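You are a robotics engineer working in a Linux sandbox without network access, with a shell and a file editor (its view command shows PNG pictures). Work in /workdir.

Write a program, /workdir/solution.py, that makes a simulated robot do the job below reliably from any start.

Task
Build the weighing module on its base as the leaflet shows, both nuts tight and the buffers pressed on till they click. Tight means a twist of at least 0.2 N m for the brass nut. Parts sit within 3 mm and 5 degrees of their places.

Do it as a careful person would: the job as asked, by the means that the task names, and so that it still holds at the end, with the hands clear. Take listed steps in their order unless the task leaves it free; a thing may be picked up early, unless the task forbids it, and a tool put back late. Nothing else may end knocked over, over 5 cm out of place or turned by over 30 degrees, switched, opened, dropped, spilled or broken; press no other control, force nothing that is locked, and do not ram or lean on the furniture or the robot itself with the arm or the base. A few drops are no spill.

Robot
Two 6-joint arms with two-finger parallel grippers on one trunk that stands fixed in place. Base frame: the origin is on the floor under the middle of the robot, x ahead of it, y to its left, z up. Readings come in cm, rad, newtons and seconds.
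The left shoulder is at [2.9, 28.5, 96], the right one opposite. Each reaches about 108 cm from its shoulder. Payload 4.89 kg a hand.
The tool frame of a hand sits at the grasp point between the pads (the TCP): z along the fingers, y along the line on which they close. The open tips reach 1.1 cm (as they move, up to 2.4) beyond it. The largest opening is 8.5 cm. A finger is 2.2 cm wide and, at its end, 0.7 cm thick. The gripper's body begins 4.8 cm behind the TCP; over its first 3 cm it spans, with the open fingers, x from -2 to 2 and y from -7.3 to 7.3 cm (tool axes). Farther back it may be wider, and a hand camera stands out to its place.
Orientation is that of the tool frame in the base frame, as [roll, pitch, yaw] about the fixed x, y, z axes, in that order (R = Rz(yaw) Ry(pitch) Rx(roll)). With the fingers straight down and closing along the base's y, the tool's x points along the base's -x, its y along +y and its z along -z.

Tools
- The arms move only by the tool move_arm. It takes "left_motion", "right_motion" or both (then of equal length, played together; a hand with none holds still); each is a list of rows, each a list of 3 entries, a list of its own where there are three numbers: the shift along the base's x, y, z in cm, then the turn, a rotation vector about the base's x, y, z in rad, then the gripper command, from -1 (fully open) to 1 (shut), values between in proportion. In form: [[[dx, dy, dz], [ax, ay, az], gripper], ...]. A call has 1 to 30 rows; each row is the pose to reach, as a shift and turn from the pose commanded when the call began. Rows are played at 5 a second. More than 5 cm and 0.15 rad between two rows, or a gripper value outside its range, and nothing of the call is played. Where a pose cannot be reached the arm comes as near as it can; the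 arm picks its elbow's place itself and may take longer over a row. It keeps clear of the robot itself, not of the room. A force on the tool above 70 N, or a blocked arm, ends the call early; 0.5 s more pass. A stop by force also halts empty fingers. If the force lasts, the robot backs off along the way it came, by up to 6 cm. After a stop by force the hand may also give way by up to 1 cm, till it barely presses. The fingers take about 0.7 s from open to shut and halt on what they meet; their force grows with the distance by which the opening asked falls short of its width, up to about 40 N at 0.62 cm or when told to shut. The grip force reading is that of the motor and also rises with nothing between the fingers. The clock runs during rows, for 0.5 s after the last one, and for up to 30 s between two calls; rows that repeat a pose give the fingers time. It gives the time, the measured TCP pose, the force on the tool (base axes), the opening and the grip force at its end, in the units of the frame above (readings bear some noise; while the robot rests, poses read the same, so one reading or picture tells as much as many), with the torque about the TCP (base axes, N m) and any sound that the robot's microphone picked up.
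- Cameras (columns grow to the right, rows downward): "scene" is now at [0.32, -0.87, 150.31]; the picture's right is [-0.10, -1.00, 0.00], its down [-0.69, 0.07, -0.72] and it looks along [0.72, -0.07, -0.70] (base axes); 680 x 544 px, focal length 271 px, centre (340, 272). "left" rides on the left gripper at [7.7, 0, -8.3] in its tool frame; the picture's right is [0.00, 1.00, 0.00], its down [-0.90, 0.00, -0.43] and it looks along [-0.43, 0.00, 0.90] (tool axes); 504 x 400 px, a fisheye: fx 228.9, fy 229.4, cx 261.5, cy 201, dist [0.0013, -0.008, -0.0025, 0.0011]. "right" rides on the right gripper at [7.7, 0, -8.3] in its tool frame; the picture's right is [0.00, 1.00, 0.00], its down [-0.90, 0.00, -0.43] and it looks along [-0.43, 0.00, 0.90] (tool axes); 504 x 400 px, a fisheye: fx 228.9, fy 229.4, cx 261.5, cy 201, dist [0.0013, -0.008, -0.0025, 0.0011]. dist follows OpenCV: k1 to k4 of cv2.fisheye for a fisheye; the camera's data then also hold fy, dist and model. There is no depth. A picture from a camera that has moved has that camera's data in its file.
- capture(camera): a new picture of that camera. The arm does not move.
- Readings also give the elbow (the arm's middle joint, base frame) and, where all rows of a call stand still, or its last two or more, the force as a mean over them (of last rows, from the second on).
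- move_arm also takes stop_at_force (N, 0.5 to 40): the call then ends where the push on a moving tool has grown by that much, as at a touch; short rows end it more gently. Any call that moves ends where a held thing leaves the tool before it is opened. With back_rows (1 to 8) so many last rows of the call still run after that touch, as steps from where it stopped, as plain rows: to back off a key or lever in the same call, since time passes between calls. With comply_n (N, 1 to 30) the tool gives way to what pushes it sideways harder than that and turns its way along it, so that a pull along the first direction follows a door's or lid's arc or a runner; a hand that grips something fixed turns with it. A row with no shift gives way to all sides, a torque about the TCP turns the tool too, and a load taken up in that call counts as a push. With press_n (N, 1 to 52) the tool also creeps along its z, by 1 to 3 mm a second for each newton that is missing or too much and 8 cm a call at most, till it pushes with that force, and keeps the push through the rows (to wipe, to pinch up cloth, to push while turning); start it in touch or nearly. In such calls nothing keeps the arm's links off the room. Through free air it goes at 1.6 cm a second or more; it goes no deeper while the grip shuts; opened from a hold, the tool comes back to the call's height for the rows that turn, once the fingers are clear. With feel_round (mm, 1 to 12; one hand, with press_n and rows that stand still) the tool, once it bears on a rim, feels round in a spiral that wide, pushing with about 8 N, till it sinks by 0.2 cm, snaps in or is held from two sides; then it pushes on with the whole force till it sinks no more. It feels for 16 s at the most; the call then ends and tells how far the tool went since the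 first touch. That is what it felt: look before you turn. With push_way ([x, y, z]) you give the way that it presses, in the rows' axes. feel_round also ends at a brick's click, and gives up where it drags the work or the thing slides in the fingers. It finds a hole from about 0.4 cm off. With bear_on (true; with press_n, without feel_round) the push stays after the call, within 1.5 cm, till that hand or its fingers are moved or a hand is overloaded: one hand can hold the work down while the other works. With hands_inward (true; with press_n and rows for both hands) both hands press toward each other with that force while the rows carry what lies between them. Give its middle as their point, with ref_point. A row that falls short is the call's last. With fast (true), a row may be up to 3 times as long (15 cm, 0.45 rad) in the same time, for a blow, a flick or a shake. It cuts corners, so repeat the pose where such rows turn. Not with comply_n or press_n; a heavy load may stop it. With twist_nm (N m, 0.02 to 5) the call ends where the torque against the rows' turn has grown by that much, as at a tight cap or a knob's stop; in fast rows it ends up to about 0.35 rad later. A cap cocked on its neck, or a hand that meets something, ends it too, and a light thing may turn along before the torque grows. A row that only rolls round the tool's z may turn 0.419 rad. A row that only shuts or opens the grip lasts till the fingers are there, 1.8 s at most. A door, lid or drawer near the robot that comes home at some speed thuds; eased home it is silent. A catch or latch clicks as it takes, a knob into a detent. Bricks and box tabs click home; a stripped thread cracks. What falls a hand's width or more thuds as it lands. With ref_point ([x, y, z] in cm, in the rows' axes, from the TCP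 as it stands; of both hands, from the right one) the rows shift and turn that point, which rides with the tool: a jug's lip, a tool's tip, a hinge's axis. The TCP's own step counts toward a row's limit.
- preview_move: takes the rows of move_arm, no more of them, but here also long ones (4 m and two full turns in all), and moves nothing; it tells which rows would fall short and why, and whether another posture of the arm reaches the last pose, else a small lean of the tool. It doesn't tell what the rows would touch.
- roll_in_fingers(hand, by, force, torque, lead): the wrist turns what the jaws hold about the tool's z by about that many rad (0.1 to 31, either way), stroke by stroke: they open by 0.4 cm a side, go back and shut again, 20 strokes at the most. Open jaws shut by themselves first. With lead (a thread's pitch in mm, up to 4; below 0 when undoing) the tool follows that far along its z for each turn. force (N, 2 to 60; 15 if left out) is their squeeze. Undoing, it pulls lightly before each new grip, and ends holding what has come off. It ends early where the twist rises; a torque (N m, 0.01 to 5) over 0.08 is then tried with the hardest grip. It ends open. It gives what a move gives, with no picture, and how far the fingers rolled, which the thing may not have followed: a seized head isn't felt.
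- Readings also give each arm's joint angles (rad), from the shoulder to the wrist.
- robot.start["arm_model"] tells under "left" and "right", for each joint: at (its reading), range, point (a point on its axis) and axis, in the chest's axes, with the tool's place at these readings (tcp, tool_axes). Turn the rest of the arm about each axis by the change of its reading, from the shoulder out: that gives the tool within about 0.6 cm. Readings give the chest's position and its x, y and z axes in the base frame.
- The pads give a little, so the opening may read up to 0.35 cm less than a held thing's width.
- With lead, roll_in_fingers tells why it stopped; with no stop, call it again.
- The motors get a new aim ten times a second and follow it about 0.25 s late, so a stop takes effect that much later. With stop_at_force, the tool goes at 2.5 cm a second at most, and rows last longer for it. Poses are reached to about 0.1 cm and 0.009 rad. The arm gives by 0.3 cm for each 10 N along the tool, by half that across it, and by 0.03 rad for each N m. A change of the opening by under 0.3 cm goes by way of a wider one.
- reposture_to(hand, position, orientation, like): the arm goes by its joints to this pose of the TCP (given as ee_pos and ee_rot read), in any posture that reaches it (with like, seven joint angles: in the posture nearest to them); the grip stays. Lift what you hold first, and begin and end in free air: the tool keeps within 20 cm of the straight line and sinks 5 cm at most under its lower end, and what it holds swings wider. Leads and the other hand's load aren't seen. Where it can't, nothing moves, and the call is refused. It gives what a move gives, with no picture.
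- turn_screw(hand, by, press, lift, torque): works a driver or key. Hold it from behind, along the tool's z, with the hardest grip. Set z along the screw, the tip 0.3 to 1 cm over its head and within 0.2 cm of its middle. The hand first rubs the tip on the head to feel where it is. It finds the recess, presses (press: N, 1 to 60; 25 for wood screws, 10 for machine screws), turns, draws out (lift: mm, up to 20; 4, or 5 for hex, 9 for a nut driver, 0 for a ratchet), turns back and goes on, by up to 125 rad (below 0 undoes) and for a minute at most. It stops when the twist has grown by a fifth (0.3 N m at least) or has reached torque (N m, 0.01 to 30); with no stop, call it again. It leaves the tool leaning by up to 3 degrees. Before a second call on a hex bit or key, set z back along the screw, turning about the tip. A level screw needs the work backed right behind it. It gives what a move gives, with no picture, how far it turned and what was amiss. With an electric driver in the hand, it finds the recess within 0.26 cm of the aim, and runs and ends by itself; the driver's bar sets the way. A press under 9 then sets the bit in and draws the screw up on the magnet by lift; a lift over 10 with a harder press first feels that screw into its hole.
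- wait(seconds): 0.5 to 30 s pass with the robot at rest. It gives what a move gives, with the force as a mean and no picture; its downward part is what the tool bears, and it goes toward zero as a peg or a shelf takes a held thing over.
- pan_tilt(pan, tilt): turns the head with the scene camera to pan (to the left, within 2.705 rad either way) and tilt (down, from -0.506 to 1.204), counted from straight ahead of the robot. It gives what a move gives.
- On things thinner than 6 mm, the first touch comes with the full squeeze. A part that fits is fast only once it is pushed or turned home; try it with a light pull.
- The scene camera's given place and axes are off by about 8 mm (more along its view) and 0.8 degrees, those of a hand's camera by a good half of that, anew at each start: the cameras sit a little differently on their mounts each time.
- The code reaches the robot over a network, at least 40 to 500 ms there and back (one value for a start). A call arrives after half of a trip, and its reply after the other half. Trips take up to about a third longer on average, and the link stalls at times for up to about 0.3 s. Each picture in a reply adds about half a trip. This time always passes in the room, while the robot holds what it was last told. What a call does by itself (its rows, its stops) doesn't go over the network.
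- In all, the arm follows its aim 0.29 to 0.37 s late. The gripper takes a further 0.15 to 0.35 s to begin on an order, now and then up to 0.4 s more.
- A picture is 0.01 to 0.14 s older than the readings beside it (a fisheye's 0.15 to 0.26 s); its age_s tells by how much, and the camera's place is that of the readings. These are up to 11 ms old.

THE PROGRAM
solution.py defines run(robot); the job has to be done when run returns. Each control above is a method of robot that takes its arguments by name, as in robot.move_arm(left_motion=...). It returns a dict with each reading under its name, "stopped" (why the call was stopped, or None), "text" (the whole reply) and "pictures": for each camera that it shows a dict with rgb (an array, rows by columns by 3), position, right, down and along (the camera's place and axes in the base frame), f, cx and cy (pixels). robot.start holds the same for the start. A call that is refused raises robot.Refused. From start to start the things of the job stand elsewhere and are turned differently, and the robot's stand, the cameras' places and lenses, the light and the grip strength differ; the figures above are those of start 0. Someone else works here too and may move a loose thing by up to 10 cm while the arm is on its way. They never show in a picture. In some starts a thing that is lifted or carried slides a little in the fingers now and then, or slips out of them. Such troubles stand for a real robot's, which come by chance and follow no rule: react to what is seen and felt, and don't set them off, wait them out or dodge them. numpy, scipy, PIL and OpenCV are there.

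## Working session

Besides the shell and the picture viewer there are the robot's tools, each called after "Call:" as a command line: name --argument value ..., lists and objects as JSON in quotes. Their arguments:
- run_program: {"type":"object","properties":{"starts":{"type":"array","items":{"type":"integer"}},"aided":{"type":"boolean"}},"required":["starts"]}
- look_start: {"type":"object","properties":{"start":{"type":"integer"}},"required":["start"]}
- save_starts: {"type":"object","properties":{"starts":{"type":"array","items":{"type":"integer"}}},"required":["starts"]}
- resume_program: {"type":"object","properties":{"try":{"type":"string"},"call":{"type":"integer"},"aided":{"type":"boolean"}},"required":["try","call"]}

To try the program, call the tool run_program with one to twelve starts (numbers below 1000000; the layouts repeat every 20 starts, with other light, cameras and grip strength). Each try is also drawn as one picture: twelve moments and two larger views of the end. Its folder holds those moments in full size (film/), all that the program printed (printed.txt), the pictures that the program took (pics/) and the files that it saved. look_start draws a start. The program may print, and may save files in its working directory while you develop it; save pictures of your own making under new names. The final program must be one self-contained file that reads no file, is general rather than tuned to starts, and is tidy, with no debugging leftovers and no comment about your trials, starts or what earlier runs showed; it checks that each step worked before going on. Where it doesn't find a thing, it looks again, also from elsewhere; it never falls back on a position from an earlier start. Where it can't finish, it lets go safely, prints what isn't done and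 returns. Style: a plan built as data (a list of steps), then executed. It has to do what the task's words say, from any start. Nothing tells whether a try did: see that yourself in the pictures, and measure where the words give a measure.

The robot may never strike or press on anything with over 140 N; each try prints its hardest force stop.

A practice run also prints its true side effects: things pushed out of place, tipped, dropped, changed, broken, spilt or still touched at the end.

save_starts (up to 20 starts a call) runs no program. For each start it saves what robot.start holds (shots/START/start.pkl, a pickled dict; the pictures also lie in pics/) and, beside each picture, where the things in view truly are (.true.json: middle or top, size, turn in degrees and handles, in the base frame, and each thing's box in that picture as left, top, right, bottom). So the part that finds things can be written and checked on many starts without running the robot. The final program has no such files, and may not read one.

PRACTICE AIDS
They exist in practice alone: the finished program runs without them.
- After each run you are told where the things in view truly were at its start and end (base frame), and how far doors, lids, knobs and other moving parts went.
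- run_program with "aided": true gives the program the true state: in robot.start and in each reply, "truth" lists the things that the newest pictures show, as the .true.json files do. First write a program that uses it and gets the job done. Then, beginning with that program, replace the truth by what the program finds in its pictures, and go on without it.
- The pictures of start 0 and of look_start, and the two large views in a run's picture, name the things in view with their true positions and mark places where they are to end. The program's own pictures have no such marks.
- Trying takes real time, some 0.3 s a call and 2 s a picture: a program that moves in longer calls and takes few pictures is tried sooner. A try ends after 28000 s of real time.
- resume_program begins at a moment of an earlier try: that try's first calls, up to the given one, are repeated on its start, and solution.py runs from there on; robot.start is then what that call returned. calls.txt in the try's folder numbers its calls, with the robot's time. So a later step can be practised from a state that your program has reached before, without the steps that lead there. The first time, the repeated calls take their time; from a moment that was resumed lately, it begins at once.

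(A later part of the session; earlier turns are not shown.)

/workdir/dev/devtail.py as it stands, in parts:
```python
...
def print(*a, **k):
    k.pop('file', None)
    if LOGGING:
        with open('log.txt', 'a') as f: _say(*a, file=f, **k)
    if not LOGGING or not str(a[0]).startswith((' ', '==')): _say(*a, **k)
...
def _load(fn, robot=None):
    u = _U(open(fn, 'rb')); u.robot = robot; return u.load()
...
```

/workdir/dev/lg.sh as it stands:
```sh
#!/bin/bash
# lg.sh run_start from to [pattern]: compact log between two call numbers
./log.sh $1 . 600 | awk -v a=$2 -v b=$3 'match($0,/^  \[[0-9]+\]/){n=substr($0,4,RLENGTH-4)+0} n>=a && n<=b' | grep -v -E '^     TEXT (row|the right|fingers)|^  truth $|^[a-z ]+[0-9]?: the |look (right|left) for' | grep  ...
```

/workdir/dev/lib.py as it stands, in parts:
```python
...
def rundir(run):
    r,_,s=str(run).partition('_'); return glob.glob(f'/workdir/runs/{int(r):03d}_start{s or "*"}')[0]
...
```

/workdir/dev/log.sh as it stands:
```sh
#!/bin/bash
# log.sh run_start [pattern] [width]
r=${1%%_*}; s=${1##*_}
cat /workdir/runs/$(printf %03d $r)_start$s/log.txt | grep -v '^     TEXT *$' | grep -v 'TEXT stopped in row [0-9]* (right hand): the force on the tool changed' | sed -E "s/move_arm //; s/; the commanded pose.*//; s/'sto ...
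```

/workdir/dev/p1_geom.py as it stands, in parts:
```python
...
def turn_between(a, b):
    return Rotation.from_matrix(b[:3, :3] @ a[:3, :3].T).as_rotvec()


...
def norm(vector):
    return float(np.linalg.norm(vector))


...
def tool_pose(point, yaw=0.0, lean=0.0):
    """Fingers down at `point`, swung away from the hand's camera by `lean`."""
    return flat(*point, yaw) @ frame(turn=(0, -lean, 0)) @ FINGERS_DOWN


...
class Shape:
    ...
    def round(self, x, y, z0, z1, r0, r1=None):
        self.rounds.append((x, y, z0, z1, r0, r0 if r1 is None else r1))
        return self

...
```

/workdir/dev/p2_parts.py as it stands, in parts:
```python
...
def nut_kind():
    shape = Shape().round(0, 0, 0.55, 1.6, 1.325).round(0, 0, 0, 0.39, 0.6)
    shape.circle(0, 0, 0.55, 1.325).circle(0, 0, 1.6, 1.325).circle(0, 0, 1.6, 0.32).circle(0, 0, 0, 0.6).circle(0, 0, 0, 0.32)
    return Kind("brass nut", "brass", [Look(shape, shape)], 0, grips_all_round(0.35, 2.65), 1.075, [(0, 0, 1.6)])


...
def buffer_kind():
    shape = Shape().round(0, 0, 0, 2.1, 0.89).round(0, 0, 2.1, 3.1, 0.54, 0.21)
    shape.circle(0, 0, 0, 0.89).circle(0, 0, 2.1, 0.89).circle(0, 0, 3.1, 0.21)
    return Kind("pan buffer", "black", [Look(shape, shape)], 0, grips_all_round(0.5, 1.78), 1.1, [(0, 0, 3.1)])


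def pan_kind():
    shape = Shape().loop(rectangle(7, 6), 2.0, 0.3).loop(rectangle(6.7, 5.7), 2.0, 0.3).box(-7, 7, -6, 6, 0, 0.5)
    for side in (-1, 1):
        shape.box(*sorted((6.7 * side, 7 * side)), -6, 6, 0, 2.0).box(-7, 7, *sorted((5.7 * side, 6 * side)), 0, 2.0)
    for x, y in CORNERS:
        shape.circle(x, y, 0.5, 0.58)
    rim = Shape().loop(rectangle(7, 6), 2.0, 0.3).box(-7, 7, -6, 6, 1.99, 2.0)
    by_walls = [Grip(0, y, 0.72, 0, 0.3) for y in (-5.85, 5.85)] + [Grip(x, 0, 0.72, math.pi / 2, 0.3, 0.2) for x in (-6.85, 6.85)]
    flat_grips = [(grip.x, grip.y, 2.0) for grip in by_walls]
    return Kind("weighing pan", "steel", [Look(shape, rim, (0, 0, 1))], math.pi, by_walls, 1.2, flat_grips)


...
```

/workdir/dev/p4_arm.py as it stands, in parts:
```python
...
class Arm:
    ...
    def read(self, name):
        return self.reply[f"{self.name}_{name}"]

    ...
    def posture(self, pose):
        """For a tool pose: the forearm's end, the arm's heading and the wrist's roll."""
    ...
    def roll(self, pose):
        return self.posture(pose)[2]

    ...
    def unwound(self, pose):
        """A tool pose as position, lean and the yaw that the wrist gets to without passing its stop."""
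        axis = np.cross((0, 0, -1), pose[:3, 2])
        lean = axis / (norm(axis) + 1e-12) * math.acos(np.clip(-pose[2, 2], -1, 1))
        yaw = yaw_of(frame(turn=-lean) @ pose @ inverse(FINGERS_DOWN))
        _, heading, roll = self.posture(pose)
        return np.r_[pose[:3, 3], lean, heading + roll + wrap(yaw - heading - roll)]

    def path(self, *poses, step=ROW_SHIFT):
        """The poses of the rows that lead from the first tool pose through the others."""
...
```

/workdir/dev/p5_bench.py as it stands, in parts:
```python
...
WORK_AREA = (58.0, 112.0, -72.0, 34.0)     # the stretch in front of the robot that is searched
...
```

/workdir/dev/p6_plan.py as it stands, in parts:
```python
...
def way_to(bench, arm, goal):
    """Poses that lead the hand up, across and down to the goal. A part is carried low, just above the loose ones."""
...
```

```bash
cd /workdir/dev; ./lg.sh 20_34 376 388 . 150 | grep -v truth; cat > t23.py <<'E'
exec(open("lib.py").read())
for run,n in (('20_29',466),('20_34',395)):
    job=_load(f'{rundir(run)}/ck_{n}.pkl'); arm=job.left
    goal = tool_pose((WORK_AREA[0] - 6, arm.shoulder[1] * 1.1, job.bench.z + 26))
    print(run,'aim',arm.unwound(arm.aim),'pose',arm.unwound(arm.pose),'roll',arm.roll(arm.aim),'heading',arm.posture(arm.aim)[1],arm.read('joint angles'))
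    way=way_to(job.bench,arm,goal)
    for w in way[:6]: print('  ',arm.unwound(w),arm.roll(w))
    P=arm.path(arm.aim,*way); print(len(P),[(round(norm(b[:3,3]-a[:3,3]),2),round(norm(turn_between(a,b)),3)) for a,b in zip([arm.aim]+P,P)][:8])
E
python t23.py
```

```text
  [376] t1204 l [65.5,-19.51,87.42] r[-3.14,-1.054,0.784] F=[-0.6,0.6,-0.2] M=[-0.01,-0.01,-0.03] w=2.49  
  [377] t1205 r [53.24,-43.54,100.05] r[-3.121,0.014,3.053] F=[0.7,0.2,0.5] M=[0.0,0.04,-0.01] w=8.46  
  [379] t1207 r [53.24,-43.54,100.05] r[-3.121,0.014,3.053] F=[0.2,-0.1,-1.3] M=[-0.02,-0.01,0.03] w=8.46  
  [381] t1209 r [53.24,-43.54,100.05] r[-3.121,0.014,3.053] F=[-0.4,0.1,-0.9] M=[0.02,-0.03,-0.03] w=8.46  
  [383] t1211 r [53.24,-43.54,100.05] r[-3.121,0.014,3.053] F=[-0.1,-0.4,0.2] M=[-0.01,-0.02,-0.01] w=8.46  
  [385] t1213 r [53.24,-43.54,100.05] r[-3.121,0.014,3.053] F=[0.6,0.2,0.5] M=[-0.01,0.02,0.02] w=8.46  
== buffer 1 (checkpoint 385)
  [386] t1215 l [65.5,-19.51,87.42] r[-3.14,-1.054,0.784] F=[0.6,-0.2,-0.5] M=[0.0,0.02,0.02] w=2.49  
  [387] t1216 r [53.24,-43.54,100.05] r[-3.121,0.014,3.053] F=[-0.1,0.3,-0.2] M=[0.01,-0.02,0.01] w=8.46  
20_29 aim [ 67.44  -29.31   87.57    0.387  -0.935   0.     -2.749] pose [ 67.44  -29.31   87.57    0.387  -0.935   0.     -2.749] roll -2.0190061035252542 heading -0.9286551224194747 [0.929, 1.34, 0.0, 0.461, 2.176, 2.534, -2.018]
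   [ 67.44  -29.31  100.02    0.387  -0.935   0.     -2.749] -2.0190061035252542
   [ 66.857 -26.46  100.02    0.372  -0.9     0.     -2.645] -1.9240256943773304
   [ 66.275 -23.61  100.02    0.358  -0.865   0.     -2.541] -1.8312434077925541
   [ 65.692 -20.76  100.02    0.343  -0.829   0.     -2.438] -1.7406100664256576
   [ 65.109 -17.911 100.02    0.329  -0.794   0.     -2.334] -1.6521211156139777
   [ 64.527 -15.061 100.02    0.314  -0.759   0.     -2.23 ] -1.5658093310994161
32 [(3.11, 0.0), (3.11, 0.0), (3.11, 0.0), (3.11, 0.0), (2.91, 0.111), (2.91, 0.111), (2.91, 0.111), (2.91, 0.111)]
20_34 aim [ 65.5   -19.51   87.42    0.746  -0.745   0.     -2.357] pose [ 65.5   -19.51   87.42    0.746  -0.745   0.     -2.357] roll -1.3611189878361727 heading -0.8901882640015335 [0.89, 1.206, 0.0, 0.621, 1.646, 2.615, -1.361]
   [ 65.5   -19.51  100.02    0.746  -0.745   0.     -2.357] -1.3611189878361727
   [ 64.913 -16.652 100.02    0.713  -0.713   0.     -2.254] -1.31510771899924
   [ 64.326 -13.794 100.02    0.681  -0.68    0.     -2.152] -1.265376524391003
   [ 63.739 -10.936 100.02    0.648  -0.648   0.     -2.049] -1.2129542154322601
   [ 63.152  -8.078 100.02    0.616  -0.615   0.     -1.947] -1.1587072741627737
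   [ 62.565  -5.22  100.02    0.584  -0.583   0.     -1.844] -1.1033789472950775
28 [(3.15, 0.0), (3.15, 0.0), (3.15, 0.0), (3.15, 0.0), (2.92, 0.112), (2.92, 0.112), (2.92, 0.112), (2.92, 0.112)]
```

```bash
cd /workdir; grep -A1 -E '^  \[(45[0-9]|46[01])\] t' runs/020_start29/log.txt | grep -v '^--' | grep -v '^     TEXT *$' | cut -c1-420 | head -14; echo; grep -n -E '^(45[5-9]|46[01]) ' runs/020_start29/calls.txt | cut -c1-300; echo;  grep -A1 -E '^  \[(32[4-9]|33[0-5])\] t' runs/020_start34/log.txt | grep -v '^--' | grep -v '^     TEXT *$'| cut -c1-330 | head -14; grep -n -m3 -B3 'row 1 steps' runs/020_start34/log.txt | cut -c1-400
```

```text
  [451] t=1328.9 move_arm l n=2  p=[71.81, -28.56, 76.68] r=[3.14, 0.55, 2.288] F=[-0.14, 0.19, -0.12] M=[0.0, 0.02, -0.02] w=1.72 g=39.7  
  [452] t=1330.9 move_arm l n=6 {'stop_at_force': 12} p=[71.82, -28.56, 78.7] r=[3.14, 0.55, 2.288] F=[0.02, 0.23, -0.14] M=[0.01, 0.0, 0.01] w=1.72 g=39.5  
  pick True 1.72
  [453] t=1336.0 move_arm l n=21  p=[71.43, -27.63, 78.75] r=[-3.14, -1.009, 0.391] F=[0.18, 0.02, -0.17] M=[0.01, 0.01, 0.01] w=1.72 g=40.0  
  [454] look left for measure_hold
  [455] t=1337.7 move_arm l n=3  p=[71.42, -27.69, 78.34] r=[3.142, -1.009, 0.393] F=[0.07, -0.15, -0.1] M=[0.03, -0.03, 0.0] w=1.72 g=40.0  
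  [456] t=1340.9 move_arm l n=12 {'stop_at_force': 4} p=[71.41, -27.69, 76.2] r=[-3.141, -1.012, 0.393] F=[-0.2, 0.9, 2.9] M=[0.05, -0.06, 0.0] w=1.72 g=40.2  
  [457] t=1342.5 move_arm l n=2  p=[71.46, -27.74, 76.17] r=[3.14, -1.014, 0.394] F=[-0.04, -0.59, 3.73] M=[0.06, -0.06, -0.03] w=3.05 g=0.0  
  [458] t=1344.5 move_arm l n=6  p=[70.25, -28.27, 76.9] r=[3.141, -1.012, 0.392] F=[-0.11, 0.02, -0.16] M=[0.01, 0.02, -0.04] w=3.05 g=0.0  
  [459] t=1346.2 move_arm l n=5  p=[67.5, -29.37, 78.76] r=[3.141, -1.012, 0.392] F=[-0.06, 0.12, -0.09] M=[0.0, -0.02, 0.01] w=3.05 g=0.1  
  [460] look left for sight
  [461] t=1348.3 move_arm l n=30  p=[67.44, -29.3, 87.58] r=[3.142, -1.01, 0.393] F=[-0.6, -0.2, 0.4] M=[0.0, -0.02, -0.01] w=3.05 g=0.0  
buffer 4: row 1 steps farther than a row can; nothing moved

455:455 1337.7 s move_arm
456:456 1340.9 s move_arm
457:457 1342.5 s move_arm
458:458 1344.5 s move_arm
459:459 1346.2 s move_arm
460:460 1346.3 s capture
461:461 1348.3 s move_arm

  [325] t=1136.6 move_arm l n=8 {'stop_at_force': 8} p=[84.94, -10.85, 83.37] r=[3.095, 0.698, 1.211] F=[0.45, 0.96, 0.15] M=[0.02, 0.0, 0.03] w=3.62 g=0.4  
  [326] t=1138.6 move_arm l n=2  p=[85.04, -10.74, 83.63] r=[3.101, 0.7, 1.218] F=[1.95, 2.11, 2.88] M=[0.01, -0.01, 0.06] w=1.74 g=20.7  
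  [327] t=1141.6 move_arm l n=10 {'stop_at_force': 12} p=[84.93, -10.9, 87.33] r=[3.105, 0.7, 1.22] F=[0.16, -0.14, 0.05] M=[-0.03, -0.01, -0.03] w=1.74 g=20.4  
  pick True 1.74
  [328] t=1146.3 move_arm l n=18  p=[68.86, -16.0, 78.69] r=[-3.135, -1.043, 0.779] F=[-0.02, -0.24, -0.14] M=[-0.01, -0.04, 0.0] w=1.74 g=20.7  
  [329] look left for measure_hold
  [330] t=1148.6 move_arm l n=3  p=[68.61, -16.4, 78.17] r=[-3.138, -1.052, 0.782] F=[0.18, -0.12, -0.02] M=[0.0, 0.04, -0.06] w=1.74 g=21.1  
  [331] t=1152.0 move_arm l n=12 {'stop_at_force': 4} p=[68.62, -16.4, 76.16] r=[-3.14, -1.054, 0.784] F=[0.6, 0.6, 3.4] M=[0.06, -0.05, 0.02] w=1.74 g=20.7  
  [332] t=1153.8 move_arm l n=2  p=[68.6, -16.4, 76.14] r=[-3.14, -1.056, 0.785] F=[-0.51, 0.61, 2.89] M=[0.06, 0.0, -0.02] w=2.44 g=0.0  
  [333] t=1155.9 move_arm l n=6  p=[67.72, -17.33, 76.84] r=[-3.14, -1.054, 0.784] F=[0.07, 0.14, 0.28] M=[0.03, -0.02, -0.02] w=2.49 g=0.0  
  [334] t=1158.0 move_arm l n=5  p=[65.58, -19.48, 78.53] r=[-3.14, -1.054, 0.784] F=[-0.36, 0.08, -0.11] M=[-0.02, -0.02, -0.03] w=2.49 g=0.1  
  put down; astray ['(69.41,-15.61,75.02) yaw 135.0 tilt 81.3']
  [335] t=1159.6 move_arm l n=30  p=[65.5, -19.5, 87.44] r=[-3.14, -1.052, 0.783] F=[-0.4, 0.6, 0.7] M=[-0.02, -0.02, -0.01] w=2.49 g=0.0  
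buffer 1: row 1 steps farther than a row can; nothing moved
569-  [334] t=1158.0 move_arm l n=5  p=[65.58, -19.48, 78.53] r=[-3.14, -1.054, 0.784] F=[-0.36, 0.08, -0.11] M=[-0.02, -0.02, -0.03] w=2.49 g=0.1  
570-  put down; astray ['(69.41,-15.61,75.02) yaw 135.0 tilt 81.3']
571-  [335] t=1159.6 move_arm l n=30  p=[65.5, -19.5, 87.44] r=[-3.14, -1.052, 0.783] F=[-0.4, 0.6, 0.7] M=[-0.02, -0.02, -0.01] w=2.49 g=0.0  
572:buffer 1: row 1 steps farther than a row can; nothing moved
```

```bash
cd /workdir/dev; P='FORCED|study |SEARCH|dragged|choose.*MOVE|choose None|put down|pick False|sight False|base moved|Trouble'; c(){ ./log.sh 20_$1 "$P" 400 | sed -E 's/ \(([0-9.-]+),([0-9.-]+),([0-9.-]+)\) yaw [0-9.-]+ tilt/ tilt/; s/ up \[[^]]*\]//; s/TRUTH/T/; s/pan buffer/buf/g; s/brass nut/nut/g; s/weighing //; s/ yaw [0-9.-]+//g; s/ open [0-9.]+//; s/  +/ /g; s/: the hand was stopped on its way//' | cut -c1-${3:-165} | sed -n "$2"; }; echo --32; c 32 '1,44p'; echo --28; c 28 '1,34p'
```

```text
--32
!! Trouble in line_up at call 77: the load cell is held badly for its place
 put down; astray []
!! Trouble in line_up at call 97: the load cell is held badly for its place
 put down; astray []
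!! Trouble in travel at call 114: row 9: the held thing left the tool
 study load cell [87.5 -8.5] True centre [78.6 -6.93 76.56] tilt 0.0 s1.07 stands T [78.6, -7.0, 76.5] tilt 0
 FORCED DROP nut tilt 12.0 in base [ 4.2 -8. 6.8]
!! Trouble in line_up at call 171: forced drop
 study nut [ 82.2 -15.4] True centre [ 78.14 -12.11 75.4 ] tilt 89.4 s0.84 fallen T [78.1, -12.2, 75.4] tilt 90; [75.0, -20.8, 74.8] tilt 0
 choose left MOVE nut tilt 89.4 cost 3.24 lean 0.55 w 2.65
 put down; astray []
 base moved tilt 0.0
 choose left MOVE pan carrier tilt 0.0 cost 0.91 lean 0.20 w 3.0
 put down; astray []
 FORCED DROP nut tilt 10.9 in base [ 5.3 -3.9 11.3]
!! Trouble in line_up at call 352: forced drop
 study nut [ 85.9 -16.2] True centre [ 87.24 -16.2 76.33] tilt 177.0 s0.84 fallen T [89.5, -3.8, 79.4] tilt 0; [87.2, -16.3, 76.2] tilt 180
 choose None
 dragged nut [ 87.2 -16.2 76.3] -> [ 80.4 -12.6 76.3]
 study nut [ 80.4 -12.6] True centre [ 87.26 -16.24 76.37] tilt 178.2 s0.87 fallen T [89.5, -3.8, 79.4] tilt 0; [87.3, -16.3, 76.2] tilt 180
 choose None
 dragged nut [ 87.3 -16.2 76.4] -> [ 80.5 -12.6 76.4]
 study nut [ 80.5 -12.6] True centre [ 87.24 -16.24 75.89] tilt 8.2 s0.82 fallen T [89.5, -3.8, 79.4] tilt 0; [87.3, -16.3, 76.2] tilt 180
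 choose None
 dragged nut [ 87.2 -16.2 75.9] -> [ 80.4 -12.6 75.9]
 study nut [ 80.4 -12.6] True centre [ 82.42 -14.06 75.66] tilt 133.1 s0.90 fallen T [89.5, -3.8, 79.4] tilt 0; [82.4, -14.1, 75.5] tilt 133
 choose left MOVE nut tilt 133.1 cost 10.28 lean 0.44 w 2.65
 pick False 4.47
 study nut [ 82.4 -14.2] True centre [ 82.43 -14.06 75.6 ] tilt 133.4 s0.84 fallen T [89.5, -3.8, 79.4] tilt 0; [82.4, -14.1, 75.5] tilt 133
 choose left MOVE nut tilt 133.4 cost 10.29 lean 0.44 w 2.65
 pick False 4.47
 study nut [ 82.4 -14.2] True centre [ 82.43 -14.06 75.62] tilt 133.7 s0.84 fallen T [89.5, -3.8, 79.4] tilt 0; [82.4, -14.1, 75.5] tilt 133
 choose left MOVE nut tilt 133.7 cost 10.31 lean 0.44 w 2.65
 pick False 4.47
 study nut [ 82.3 -14.3] True centre [ 82.42 -14.04 75.63] tilt 133.6 s0.84 fallen T [89.5, -3.8, 79.4] tilt 0; [82.4, -14.1, 75.5] tilt 133
 choose left MOVE nut tilt 133.6 cost 10.31 lean 0.44 w 2.65
 put down; astray ['(74.97,-12.26,74.99) tilt 70.1']
 study nut [ 75.6 -11.8] True centre [ 75.8 -11.62 75.4 ] tilt 89.2 s0.83 fallen T [89.5, -3.8, 79.4] tilt 0; [75.8, -11.7, 75.4] tilt 90
 choose left MOVE nut tilt 89.2 cost 4.06 lean 0.30 w 2.65
 put down; astray ['(75.29,-12.16,74.20) tilt 11.8']
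 study nut [ 75.4 -12. ] True centre [ 75.24 -12.09 74.81] tilt 0.0 s0.92 stands T [89.5, -3.8, 79.4] tilt 0; [75.2, -12.2, 74.8] tilt 0
 choose right MOVE buf tilt 0.0 cost 1.68 lean 0.42 w 1.78
 put down; astray []
 FORCED DROP pan tilt 22.6 in base [13.1 -2.7 14.8]
--28
 FORCED DROP nut tilt 10.5 in base [-3.4 -1. 10.5]
!! Trouble in line_up at call 98: forced drop
 study nut [ 84.1 -12.8] True centre [ 79.3 -12.76 76.31] tilt 179.3 s0.89 fallen T [79.3, -12.8, 76.2] tilt 180; [65.5, -37.7, 74.8] tilt 0
 choose left MOVE nut tilt 179.3 cost 11.16 lean 0.70 w 2.65
 put down; astray ['(70.82,-13.73,75.37) tilt 77.2']
 study nut [ 70.5 -14.4] True centre [ 69.9 -14.61 75.4 ] tilt 90.1 s0.87 fallen T [69.9, -14.7, 75.3] tilt 90; [65.5, -37.7, 74.8] tilt 0
 choose right MOVE nut tilt 90.1 cost 3.36 lean 0.55 w 2.65
 put down; astray []
 FORCED DROP nut tilt 5.1 in base [ 9.9 -7.1 11.3]
!! Trouble in line_up at call 250: forced drop
 study nut [ 78.2 -25.9] False T [85.2, -8.8, 79.4] tilt 0; [-73.4, -221.4, 1.4] tilt 90
 SEARCH nut
 study nut [ 77.9 -70.2] True centre [ 78.08 -69.94 75.17] tilt 75.0 s0.61 fallen T [85.2, -8.8, 79.4] tilt 0; [-73.4, -221.4, 1.4] tilt 90
 choose right MOVE nut tilt 75.0 cost 3.04 lean 0.70 w 2.65
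 sight False tilt 75.0
 study nut [ 78.1 -69.9] True centre [ 78.08 -69.95 75.19] tilt 74.7 s0.59 fallen T [85.2, -8.8, 79.4] tilt 0; [-73.4, -221.4, 1.4] tilt 90
 choose right MOVE nut tilt 74.7 cost 3.03 lean 0.70 w 2.65
 sight False tilt 74.7
 study nut [ 78.1 -70. ] True centre [ 78.22 -69.96 75.16] tilt 86.8 s0.59 fallen T [85.2, -8.8, 79.4] tilt 0; [-73.4, -221.4, 1.4] tilt 90
 choose right MOVE nut tilt 86.8 cost 3.23 lean 0.55 w 2.65
 sight False tilt 86.8
 study nut [ 78.2 -70. ] True centre [ 77.82 -69.82 74.93] tilt 59.2 s0.62 fallen T [85.2, -8.8, 79.4] tilt 0; [-73.4, -221.4, 1.4] tilt 90
 choose right MOVE nut tilt 59.2 cost 2.87 lean 0.30 w 2.65
 pick False 4.52
 study nut [ 77.8 -69.8] True centre [ 78. -69.92 75.23] tilt 80.1 s0.59 fallen T [85.2, -8.8, 79.4] tilt 0; [-73.4, -221.4, 1.4] tilt 90
 choose right MOVE nut tilt 80.1 cost 2.83 lean 0.30 w 2.65
 sight False tilt 80.1
 study nut [ 78. -69.9] True centre [ 77.92 -69.95 75.16] tilt 74.6 s0.58 fallen T [85.2, -8.8, 79.4] tilt 0; [-73.4, -221.4, 1.4] tilt 90
 choose right MOVE nut tilt 74.6 cost 3.03 lean 0.70 w 2.65
 sight False tilt 74.6
 study nut [ 77.9 -70. ] True centre [ 77.92 -69.95 75.17] tilt 74.5 s0.58 fallen T [85.2, -8.8, 79.4] tilt 0; [-73.4, -221.4, 1.4] tilt 90
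 choose right MOVE nut tilt 74.5 cost 3.03 lean 0.70 w 2.65
 sight False tilt 74.5
 study nut [ 77.9 -69.9] True centre [ 77.92 -69.91 75.17] tilt 74.4 s0.59 fallen T [85.2, -8.8, 79.4] tilt 0; [-73.4, -221.4, 1.4] tilt 90
```

```bash
cd /workdir/dev; ls; wc -l p*.py
```

```text
bak17
bak19
build.py
c1.py
c2.py
c3.py
c4.py
c5.py
c6.py
c7.py
calib0.py
cam.py
col.py
devtail.py
dims.py
e1.py
e2.py
e3.py
e4.py
e5.py
e6.py
e7.py
layouts.py
lg.sh
lib.py
log.sh
motion0.py
p1_geom.py
p2_parts.py
p3_vision.py
p4_arm.py
p5_bench.py
p5_locate.py
p6_plan.py
p7_job.py
p8_run.py
show.py
t1.py
t10.py
t11.py
t12.py
t13.py
t14.py
t15.py
t16.py
t17.py
t18.py
t19.py
t2.py
t20.py
t21.py
t22.py
t23.py
t3.py
t4.py
t5.py
t6.py
t7.py
t8.py
t9.py
zoom.py
  209 p1_geom.py
  181 p2_parts.py
  348 p3_vision.py
  137 p4_arm.py
  136 p5_bench.py
  115 p5_locate.py
  294 p6_plan.py
  564 p7_job.py
    9 p8_run.py
 1993 total
```

```bash
cd /workdir/dev; cat p1_geom.py p2_parts.py
```

```text
import collections
import contextlib
import copy
import functools
import itertools
import math
from dataclasses import dataclass

import cv2
import numpy as np
from scipy import ndimage
from scipy.spatial.transform import Rotation

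# ----------------------------------------------------------------------------
# Frames (4 x 4 matrices, lengths in cm)
# ----------------------------------------------------------------------------


def frame(shift=(0, 0, 0), turn=(0, 0, 0)):
    """A pose from a shift and a rotation vector."""
    pose = np.eye(4)
    pose[:3, :3] = cv2.Rodrigues(np.array(turn, float))[0]
    pose[:3, 3] = shift
    return pose


def flat(x, y, z, yaw=0.0):
    return frame((x, y, z), (0, 0, yaw))


def inverse(pose):
    out = np.eye(4)
    out[:3, :3] = pose[:3, :3].T
    out[:3, 3] = -pose[:3, :3].T @ pose[:3, 3]
    return out


def apply(pose, points):
    return np.asarray(points, float) @ pose[:3, :3].T + pose[:3, 3]


def shifted(pose, dx=0.0, dy=0.0, dz=0.0):
    return frame((dx, dy, dz)) @ pose


def about(pivot, change, pose):
    """The pose after a change that is given in the pivot's frame."""
    return pivot @ change @ inverse(pivot) @ pose


def turn_between(a, b):
    return Rotation.from_matrix(b[:3, :3] @ a[:3, :3].T).as_rotvec()


def blend(a, b, share):
    """The pose that lies that share of the way from a to b."""
    pose = frame(turn=share * turn_between(a, b)) @ a
    pose[:3, 3] = a[:3, 3] + share * (b[:3, 3] - a[:3, 3])
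    return pose


def yaw_of(pose):
    return math.atan2(pose[1, 0] - pose[0, 1], pose[0, 0] + pose[1, 1])


def tilt_of(pose):
    return math.acos(np.clip(pose[2, 2], -1, 1))


def wrap(angle, period=2 * math.pi):
    return (angle + period / 2) % period - period / 2


def norm(vector):
    return float(np.linalg.norm(vector))


FINGERS_DOWN = frame(turn=(0, math.pi, 0))


def tool_pose(point, yaw=0.0, lean=0.0):
    """Fingers down at `point`, swung away from the hand's camera by `lean`."""
    return flat(*point, yaw) @ frame(turn=(0, -lean, 0)) @ FINGERS_DOWN


# ----------------------------------------------------------------------------
# Shapes: solids that hide things, and edges that show in a picture
# ----------------------------------------------------------------------------


def ring(count):
    angles = np.linspace(0, 2 * math.pi, count, endpoint=False)
    return np.c_[np.cos(angles), np.sin(angles), np.zeros(count)]


class Shape:
    STEP = 0.16

    def __init__(self):
        self.boxes, self.rounds = [], []
        self.points, self.tangents = np.zeros((0, 3)), np.zeros((0, 3))

    def _add(self, points, tangents):
        self.points = np.vstack([self.points, points])
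        self.tangents = np.vstack([self.tangents, tangents])
        return self

    def line(self, a, b, step=STEP):
        a, b = np.array(a, float), np.array(b, float)
        length = norm(b - a)
        along = np.linspace(0.15, length - 0.15, max(2, int(length / step))) / length
        return self._add(a + along[:, None] * (b - a), np.tile((b - a) / length, (len(along), 1)))

    def face(self, corners, step=STEP):
        for a, b in zip(corners, corners[1:] + corners[:1]):
            self.line(a, b, step)
        return self

    def loop(self, corners, z, step=STEP):
        return self.face([(*corner, z) for corner in corners], step)

    def prism(self, corners, z0, z1, step=STEP):
        for corner in corners:
            self.line((*corner, z0), (*corner, z1), step)
        return self.loop(corners, z0, step).loop(corners, z1, step)

    def circle(self, x, y, z, r):
        outward = ring(max(20, int(50 * r)))
        return self._add((x, y, z) + r * outward, np.cross((0, 0, 1), outward))

    def box(self, x0, x1, y0, y1, z0, z1):
        self.boxes.append((np.array([x0, y0, z0], float), np.array([x1, y1, z1], float)))
        return self

    def round(self, x, y, z0, z1, r0, r1=None):
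        self.rounds.append((x, y, z0, z1, r0, r0 if r1 is None else r1))
        return self

    def edges(self, eye):
        """Points and tangents of the fixed edges and of the outlines seen from `eye`."""
        points, tangents = [self.points], [self.tangents]
        for x, y, z0, z1, r0, r1 in self.rounds:
            away = math.hypot(eye[0] - x, eye[1] - y)
            cosine = (r0 + (r1 - r0) * (eye[2] - z0) / (z1 - z0)) / max(away, 1e-6)
            if abs(cosine) > 0.7 or z1 - z0 < 0.4:
                continue
            along = np.linspace(0.1, 0.9, 10)[:, None]
            for side in (-1, 1):
                a = math.atan2(eye[1] - y, eye[0] - x) + side * math.acos(cosine)
                foot = np.array([x + r0 * math.cos(a), y + r0 * math.sin(a), z0])
                top = np.array([x + r1 * math.cos(a), y + r1 * math.sin(a), z1])
                points.append(foot + along * (top - foot))
                tangents.append(np.tile((top - foot) / norm(top - foot), (len(along), 1)))
        return np.vstack(points), np.vstack(tangents)

    def hides(self, eye, points, grow=-0.02):
        """Which of the points lie behind a solid, seen from `eye`."""
        way = points - eye
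        way[np.abs(way) < 1e-9] = 1e-9
        hidden = np.zeros(len(points), bool)
        for low, high in self.boxes:
            a, b = (low - grow - eye) / way, (high + grow - eye) / way
            enter, leave = np.minimum(a, b).max(1), np.maximum(a, b).min(1)
            hidden |= (enter < leave) & (enter < 1) & (leave > 0)
        for x, y, z0, z1, r0, r1 in self.rounds:
            off = eye[:2] - (x, y)
            square = (way[:, :2] ** 2).sum(1)
            middle = -(way[:, :2] @ off) / square
            spread = middle ** 2 - (off @ off - (min(r0, r1) + grow) ** 2) / square
            half = np.sqrt(np.maximum(spread, 0))
            a, b = (z0 - grow - eye[2]) / way[:, 2], (z1 + grow - eye[2]) / way[:, 2]
            enter = np.maximum(middle - half, np.minimum(a, b))
            leave = np.minimum(middle + half, np.maximum(a, b))
            hidden |= (enter < leave) & (enter < 1) & (leave > 0)
        return hidden

    def contains(self, points, margin, or_under=False):
        """Which of the points lie in a solid, or within `margin` of one."""
        inside, floor = np.zeros(len(points), bool), margin + (99 if or_under else 0)
        for low, high in self.boxes:
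            inside |= (points < high + margin).all(1) & (points > low - (margin, margin, floor)).all(1)
        for x, y, z0, z1, r0, r1 in self.rounds:
            near = np.hypot(points[:, 0] - x, points[:, 1] - y) < max(r0, r1) + margin
            inside |= near & (points[:, 2] < z1 + margin) & (points[:, 2] > z0 - floor)
        return inside

    def surface(self, step):
        """Points along the edges of the boxes and round the round solids."""
        clouds = []
        for low, high in self.boxes:
            spans = [np.linspace(a, b, max(2, math.ceil((b - a) / step) + 1)) for a, b in zip(low, high)]
            cloud = np.stack(np.meshgrid(*spans, indexing="ij"), -1).reshape(-1, 3)
            clouds.append(cloud[((cloud == low) | (cloud == high)).sum(1) >= 2])
        for x, y, z0, z1, r0, r1 in self.rounds:
            for share in np.linspace(0, 1, math.ceil((z1 - z0) / step) + 1):
                clouds.append((x, y, z0 + share * (z1 - z0)) + (r0 + share * (r1 - r0)) * ring(16 if r0 > 0.5 else 6))
        return np.vstack(clouds)

    def bounds(self):
        corners = [corner for box in self.boxes for corner in box]
        for x, y, z0, z1, r0, r1 in self.rounds:
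            corners += [(x - max(r0, r1), y - max(r0, r1), z0), (x + max(r0, r1), y + max(r0, r1), z1)]
        return np.min(corners, 0), np.max(corners, 0)


def rectangle(half_x, half_y):
    return [(-half_x, -half_y), (half_x, -half_y), (half_x, half_y), (-half_x, half_y)]


# ----------------------------------------------------------------------------
# The parts. Each has its foot at z = 0 and its length along x.
# ----------------------------------------------------------------------------

PIN, HOLE = 0.3, 0.34
PLATE = 1.4    # height of the base's top face
CORNERS = [(x, y) for x in (5.0, -5.0) for y in (4.5, -4.5)]


@dataclass(frozen=True)
class Grip:
    """A place to hold a standing part: the pads lie along `yaw`, `width` apart, their tips at height `z`."""
    x: float
    y: float
    z: float
    yaw: float
    width: float
    cost: float = 0.0
    for_fitting: bool = True    # near enough to the holes to push the part home


def grips_all_round(z, width):
    return [Grip(0, 0, z, yaw, width) for yaw in np.arange(0, math.pi - 0.01, math.pi / 10)]


@dataclass(frozen=True)
class Look:
    """What to go by in a picture. Of a shiny part, only the face that is turned up shows in the part's colour."""
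    edges: Shape
    outline: Shape
    up: tuple = (0, 0, 0)


@dataclass(eq=False)
class Kind:
    name: str
    colour: str
    looks: list
    period: float                # turn about z that changes nothing; 0 if round
    grips: list = ()
    waist: float = 0.5           # height of the middle of the faces that the grips take
    flat_grips: list = ()        # x, y and thickness of places to pinch foot and top
    holes: tuple = (0, 0, 0)     # midway between the holes that take the pins

    def __post_init__(self):
        self.shape = self.looks[0].edges
        self.surface = self.shape.surface(0.8)
        self.low, self.high = self.shape.bounds()
        self.middle = (self.low + self.high) / 2
        self.radius = norm(self.high[:2])

    def look(self, pose):
        return max(self.looks, key=lambda look: pose[2, :3] @ look.up)


def slab(half_x, half_y, z0, z1, step=Shape.STEP):
    return Shape().prism(rectangle(half_x, half_y), z0, z1, step).box(-half_x, half_x, -half_y, half_y, z0, z1)


def base_kind():
    shape = slab(10.5, 6.5, 0.4, PLATE, 0.3)
    shape.round(-7.2, 0, PLATE, 5.5, PIN).round(-5.0, 0, PLATE, 3.9, PIN).round(3.2, 0, PLATE, 2.3, 0.65)
    return Kind("base", "slate", [Look(shape, slab(10.5, 6.5, 0.4, PLATE, 0.3))], 2 * math.pi)


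def spacer_kind():
    shape = slab(2.2, 1.5, 0, 1.0).circle(-1.1, 0, 1.0, HOLE).circle(1.1, 0, 1.0, HOLE)
    grips = [Grip(0, 0, 0.18, 0, 3.0), Grip(0, 0, 0.18, math.pi / 2, 4.4, 0.3)]
    return Kind("spacer block", "blue", [Look(shape, shape)], math.pi, grips, flat_grips=[(0, 0.5, 1.0), (0, -0.5, 1.0)])


def cell_kind():
    def look(up, across):
        middle = np.array([0, 1.5 * up[1], 1.1 + 1.1 * up[2]])
        corners = [middle + (x, 0, 0) + side * np.array(across) for x, side in rectangle(6.7, 1)]
        edges = Shape().face(corners).box(-6.7, 6.7, -1.5, 1.5, 0, 2.2).round(3.0, 0, 2.2, 3.7, PIN).round(5.2, 0, 2.2, 5.1, PIN)
        if up[2]:
            edges.circle(-5.2, 0, middle[2], HOLE).circle(-3.0, 0, middle[2], HOLE).loop(rectangle(1.6, 1.2), 2.35)
        skin = np.array(corners + [corners[0] - 0.01 * np.array(up)])
        return Look(edges, Shape().face(corners).box(*np.c_[skin.min(0), skin.max(0)].ravel()), up)

    looks = [look((0, 0, side), (0, 1.5, 0)) for side in (1, -1)] + [look((0, side, 0), (0, 0, 1.1)) for side in (1, -1)]
    grips = [Grip(x, 0, 0.3, 0, 3.0, abs(x) / 4, x < -3) for x in (0, -2, 2, -4.1, 4.1)]
    return Kind("load cell", "steel", looks, 2 * math.pi, grips, 1.1, [(0, 0, 2.35), (-2.9, 0, 2.2)], (-4.1, 0, 0))


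def nut_kind():
    shape = Shape().round(0, 0, 0.55, 1.6, 1.325).round(0, 0, 0, 0.39, 0.6)
    shape.circle(0, 0, 0.55, 1.325).circle(0, 0, 1.6, 1.325).circle(0, 0, 1.6, 0.32).circle(0, 0, 0, 0.6).circle(0, 0, 0, 0.32)
    return Kind("brass nut", "brass", [Look(shape, shape)], 0, grips_all_round(0.35, 2.65), 1.075, [(0, 0, 1.6)])


def carrier_kind():
    half = [(-5.8, -5.4), (-4.2, -5.4), (-4.2, -1.5), (4.2, -1.5), (4.2, -5.4), (5.8, -5.4)]
    corners = half + [(-x, -y) for x, y in half]
    shape, outline = Shape(), Shape()
    for body in (shape, outline):
        body.prism(corners, 0, 1.0, 0.22).box(-5.8, 5.8, -1.5, 1.5, 0, 1.0)
        body.box(-5.8, -4.2, -5.4, 5.4, 0, 1.0).box(4.2, 5.8, -5.4, 5.4, 0, 1.0)
    for x in (-2.2, 0, 2.2):
        shape.circle(x, 0, 1.0, HOLE)
    for x, y in CORNERS:
        shape.round(x, y, 1.0, 1.9, PIN)
    by_arms = [Grip(x, y * 0.65, 0.18, math.pi / 2, 1.6, 2.0, False) for x, y in CORNERS]
    flat_grips = [(x, 0, 1.0) for x in (-5, 0, 5)]
    return Kind("pan carrier", "red", [Look(shape, outline)], math.pi, [Grip(0, 0, 0.18, 0, 3.0)] + by_arms, flat_grips=flat_grips)


def buffer_kind():
    shape = Shape().round(0, 0, 0, 2.1, 0.89).round(0, 0, 2.1, 3.1, 0.54, 0.21)
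    shape.circle(0, 0, 0, 0.89).circle(0, 0, 2.1, 0.89).circle(0, 0, 3.1, 0.21)
    return Kind("pan buffer", "black", [Look(shape, shape)], 0, grips_all_round(0.5, 1.78), 1.1, [(0, 0, 3.1)])


def pan_kind():
    shape = Shape().loop(rectangle(7, 6), 2.0, 0.3).loop(rectangle(6.7, 5.7), 2.0, 0.3).box(-7, 7, -6, 6, 0, 0.5)
    for side in (-1, 1):
        shape.box(*sorted((6.7 * side, 7 * side)), -6, 6, 0, 2.0).box(-7, 7, *sorted((5.7 * side, 6 * side)), 0, 2.0)
    for x, y in CORNERS:
        shape.circle(x, y, 0.5, 0.58)
    rim = Shape().loop(rectangle(7, 6), 2.0, 0.3).box(-7, 7, -6, 6, 1.99, 2.0)
    by_walls = [Grip(0, y, 0.72, 0, 0.3) for y in (-5.85, 5.85)] + [Grip(x, 0, 0.72, math.pi / 2, 0.3, 0.2) for x in (-6.85, 6.85)]
    flat_grips = [(grip.x, grip.y, 2.0) for grip in by_walls]
    return Kind("weighing pan", "steel", [Look(shape, rim, (0, 0, 1))], math.pi, by_walls, 1.2, flat_grips)


BASE, SPACER, CELL, NUT = base_kind(), spacer_kind(), cell_kind(), nut_kind()
CARRIER, BUFFER, PAN = carrier_kind(), buffer_kind(), pan_kind()
LOOSE_KINDS = (PAN, CELL, CARRIER, SPACER, NUT, BUFFER)


@dataclass(eq=False)
class Part:
    kind: Kind
    pose: np.ndarray
    score: float = 1.0
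    fallen: bool = False    # it does not simply stand on the bench

    @property
    def centre(self):
        return apply(self.pose, self.kind.middle)

    def covers(self, point):
        """Whether the part takes up that place, seen from above."""
        above, below = apply(inverse(self.pose), [(*point[:2], 999), (*point[:2], 0)])
        return bool(self.kind.shape.hides(above, below[None], 0.4)[0])

    def is_near(self, points, margin):
        """Which of the points lie within `margin` of the part, or under it where it is level."""
        size, centre = norm(self.kind.high - self.kind.middle) + margin, self.centre
        near = (np.abs(points[:, :2] - centre[:2]) < size).all(1) & (points[:, 2] < centre[2] + size)
        if near.any():
            near[near] = self.kind.shape.contains(apply(inverse(self.pose), points[near]), margin, tilt_of(self.pose) < 0.3)
        return near


def distance(a, b):
    return math.hypot(a[0] - b[0], a[1] - b[1])


# ----------------------------------------------------------------------------
# The gripper, in the tool frame
# ----------------------------------------------------------------------------

FULL_OPENING = 8.5


def tip_reach(opening):
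    """How far the fingertips reach beyond the TCP; they swing on an arc."""
    return 0.95 * math.sqrt(5.7 ** 2 - (opening / 2 - 0.55) ** 2) - 3.01


def finger_shape(opening):
    tip, shape = tip_reach(opening), Shape()
    for side in (-1, 1):
        for half_x, y0, y1, z0, z1 in ((1.1, 0, 0.75, 3.75, 0), (0.8, 0.7, 1.5, 4, 0.8), (1.9, 0.2, 2.6, 7, 3.2)):
            span = sorted((side * (opening / 2 + y0), side * (opening / 2 + y1)))
            shape.box(-half_x, half_x, *span, tip - z0, tip - z1)
    return shape
```

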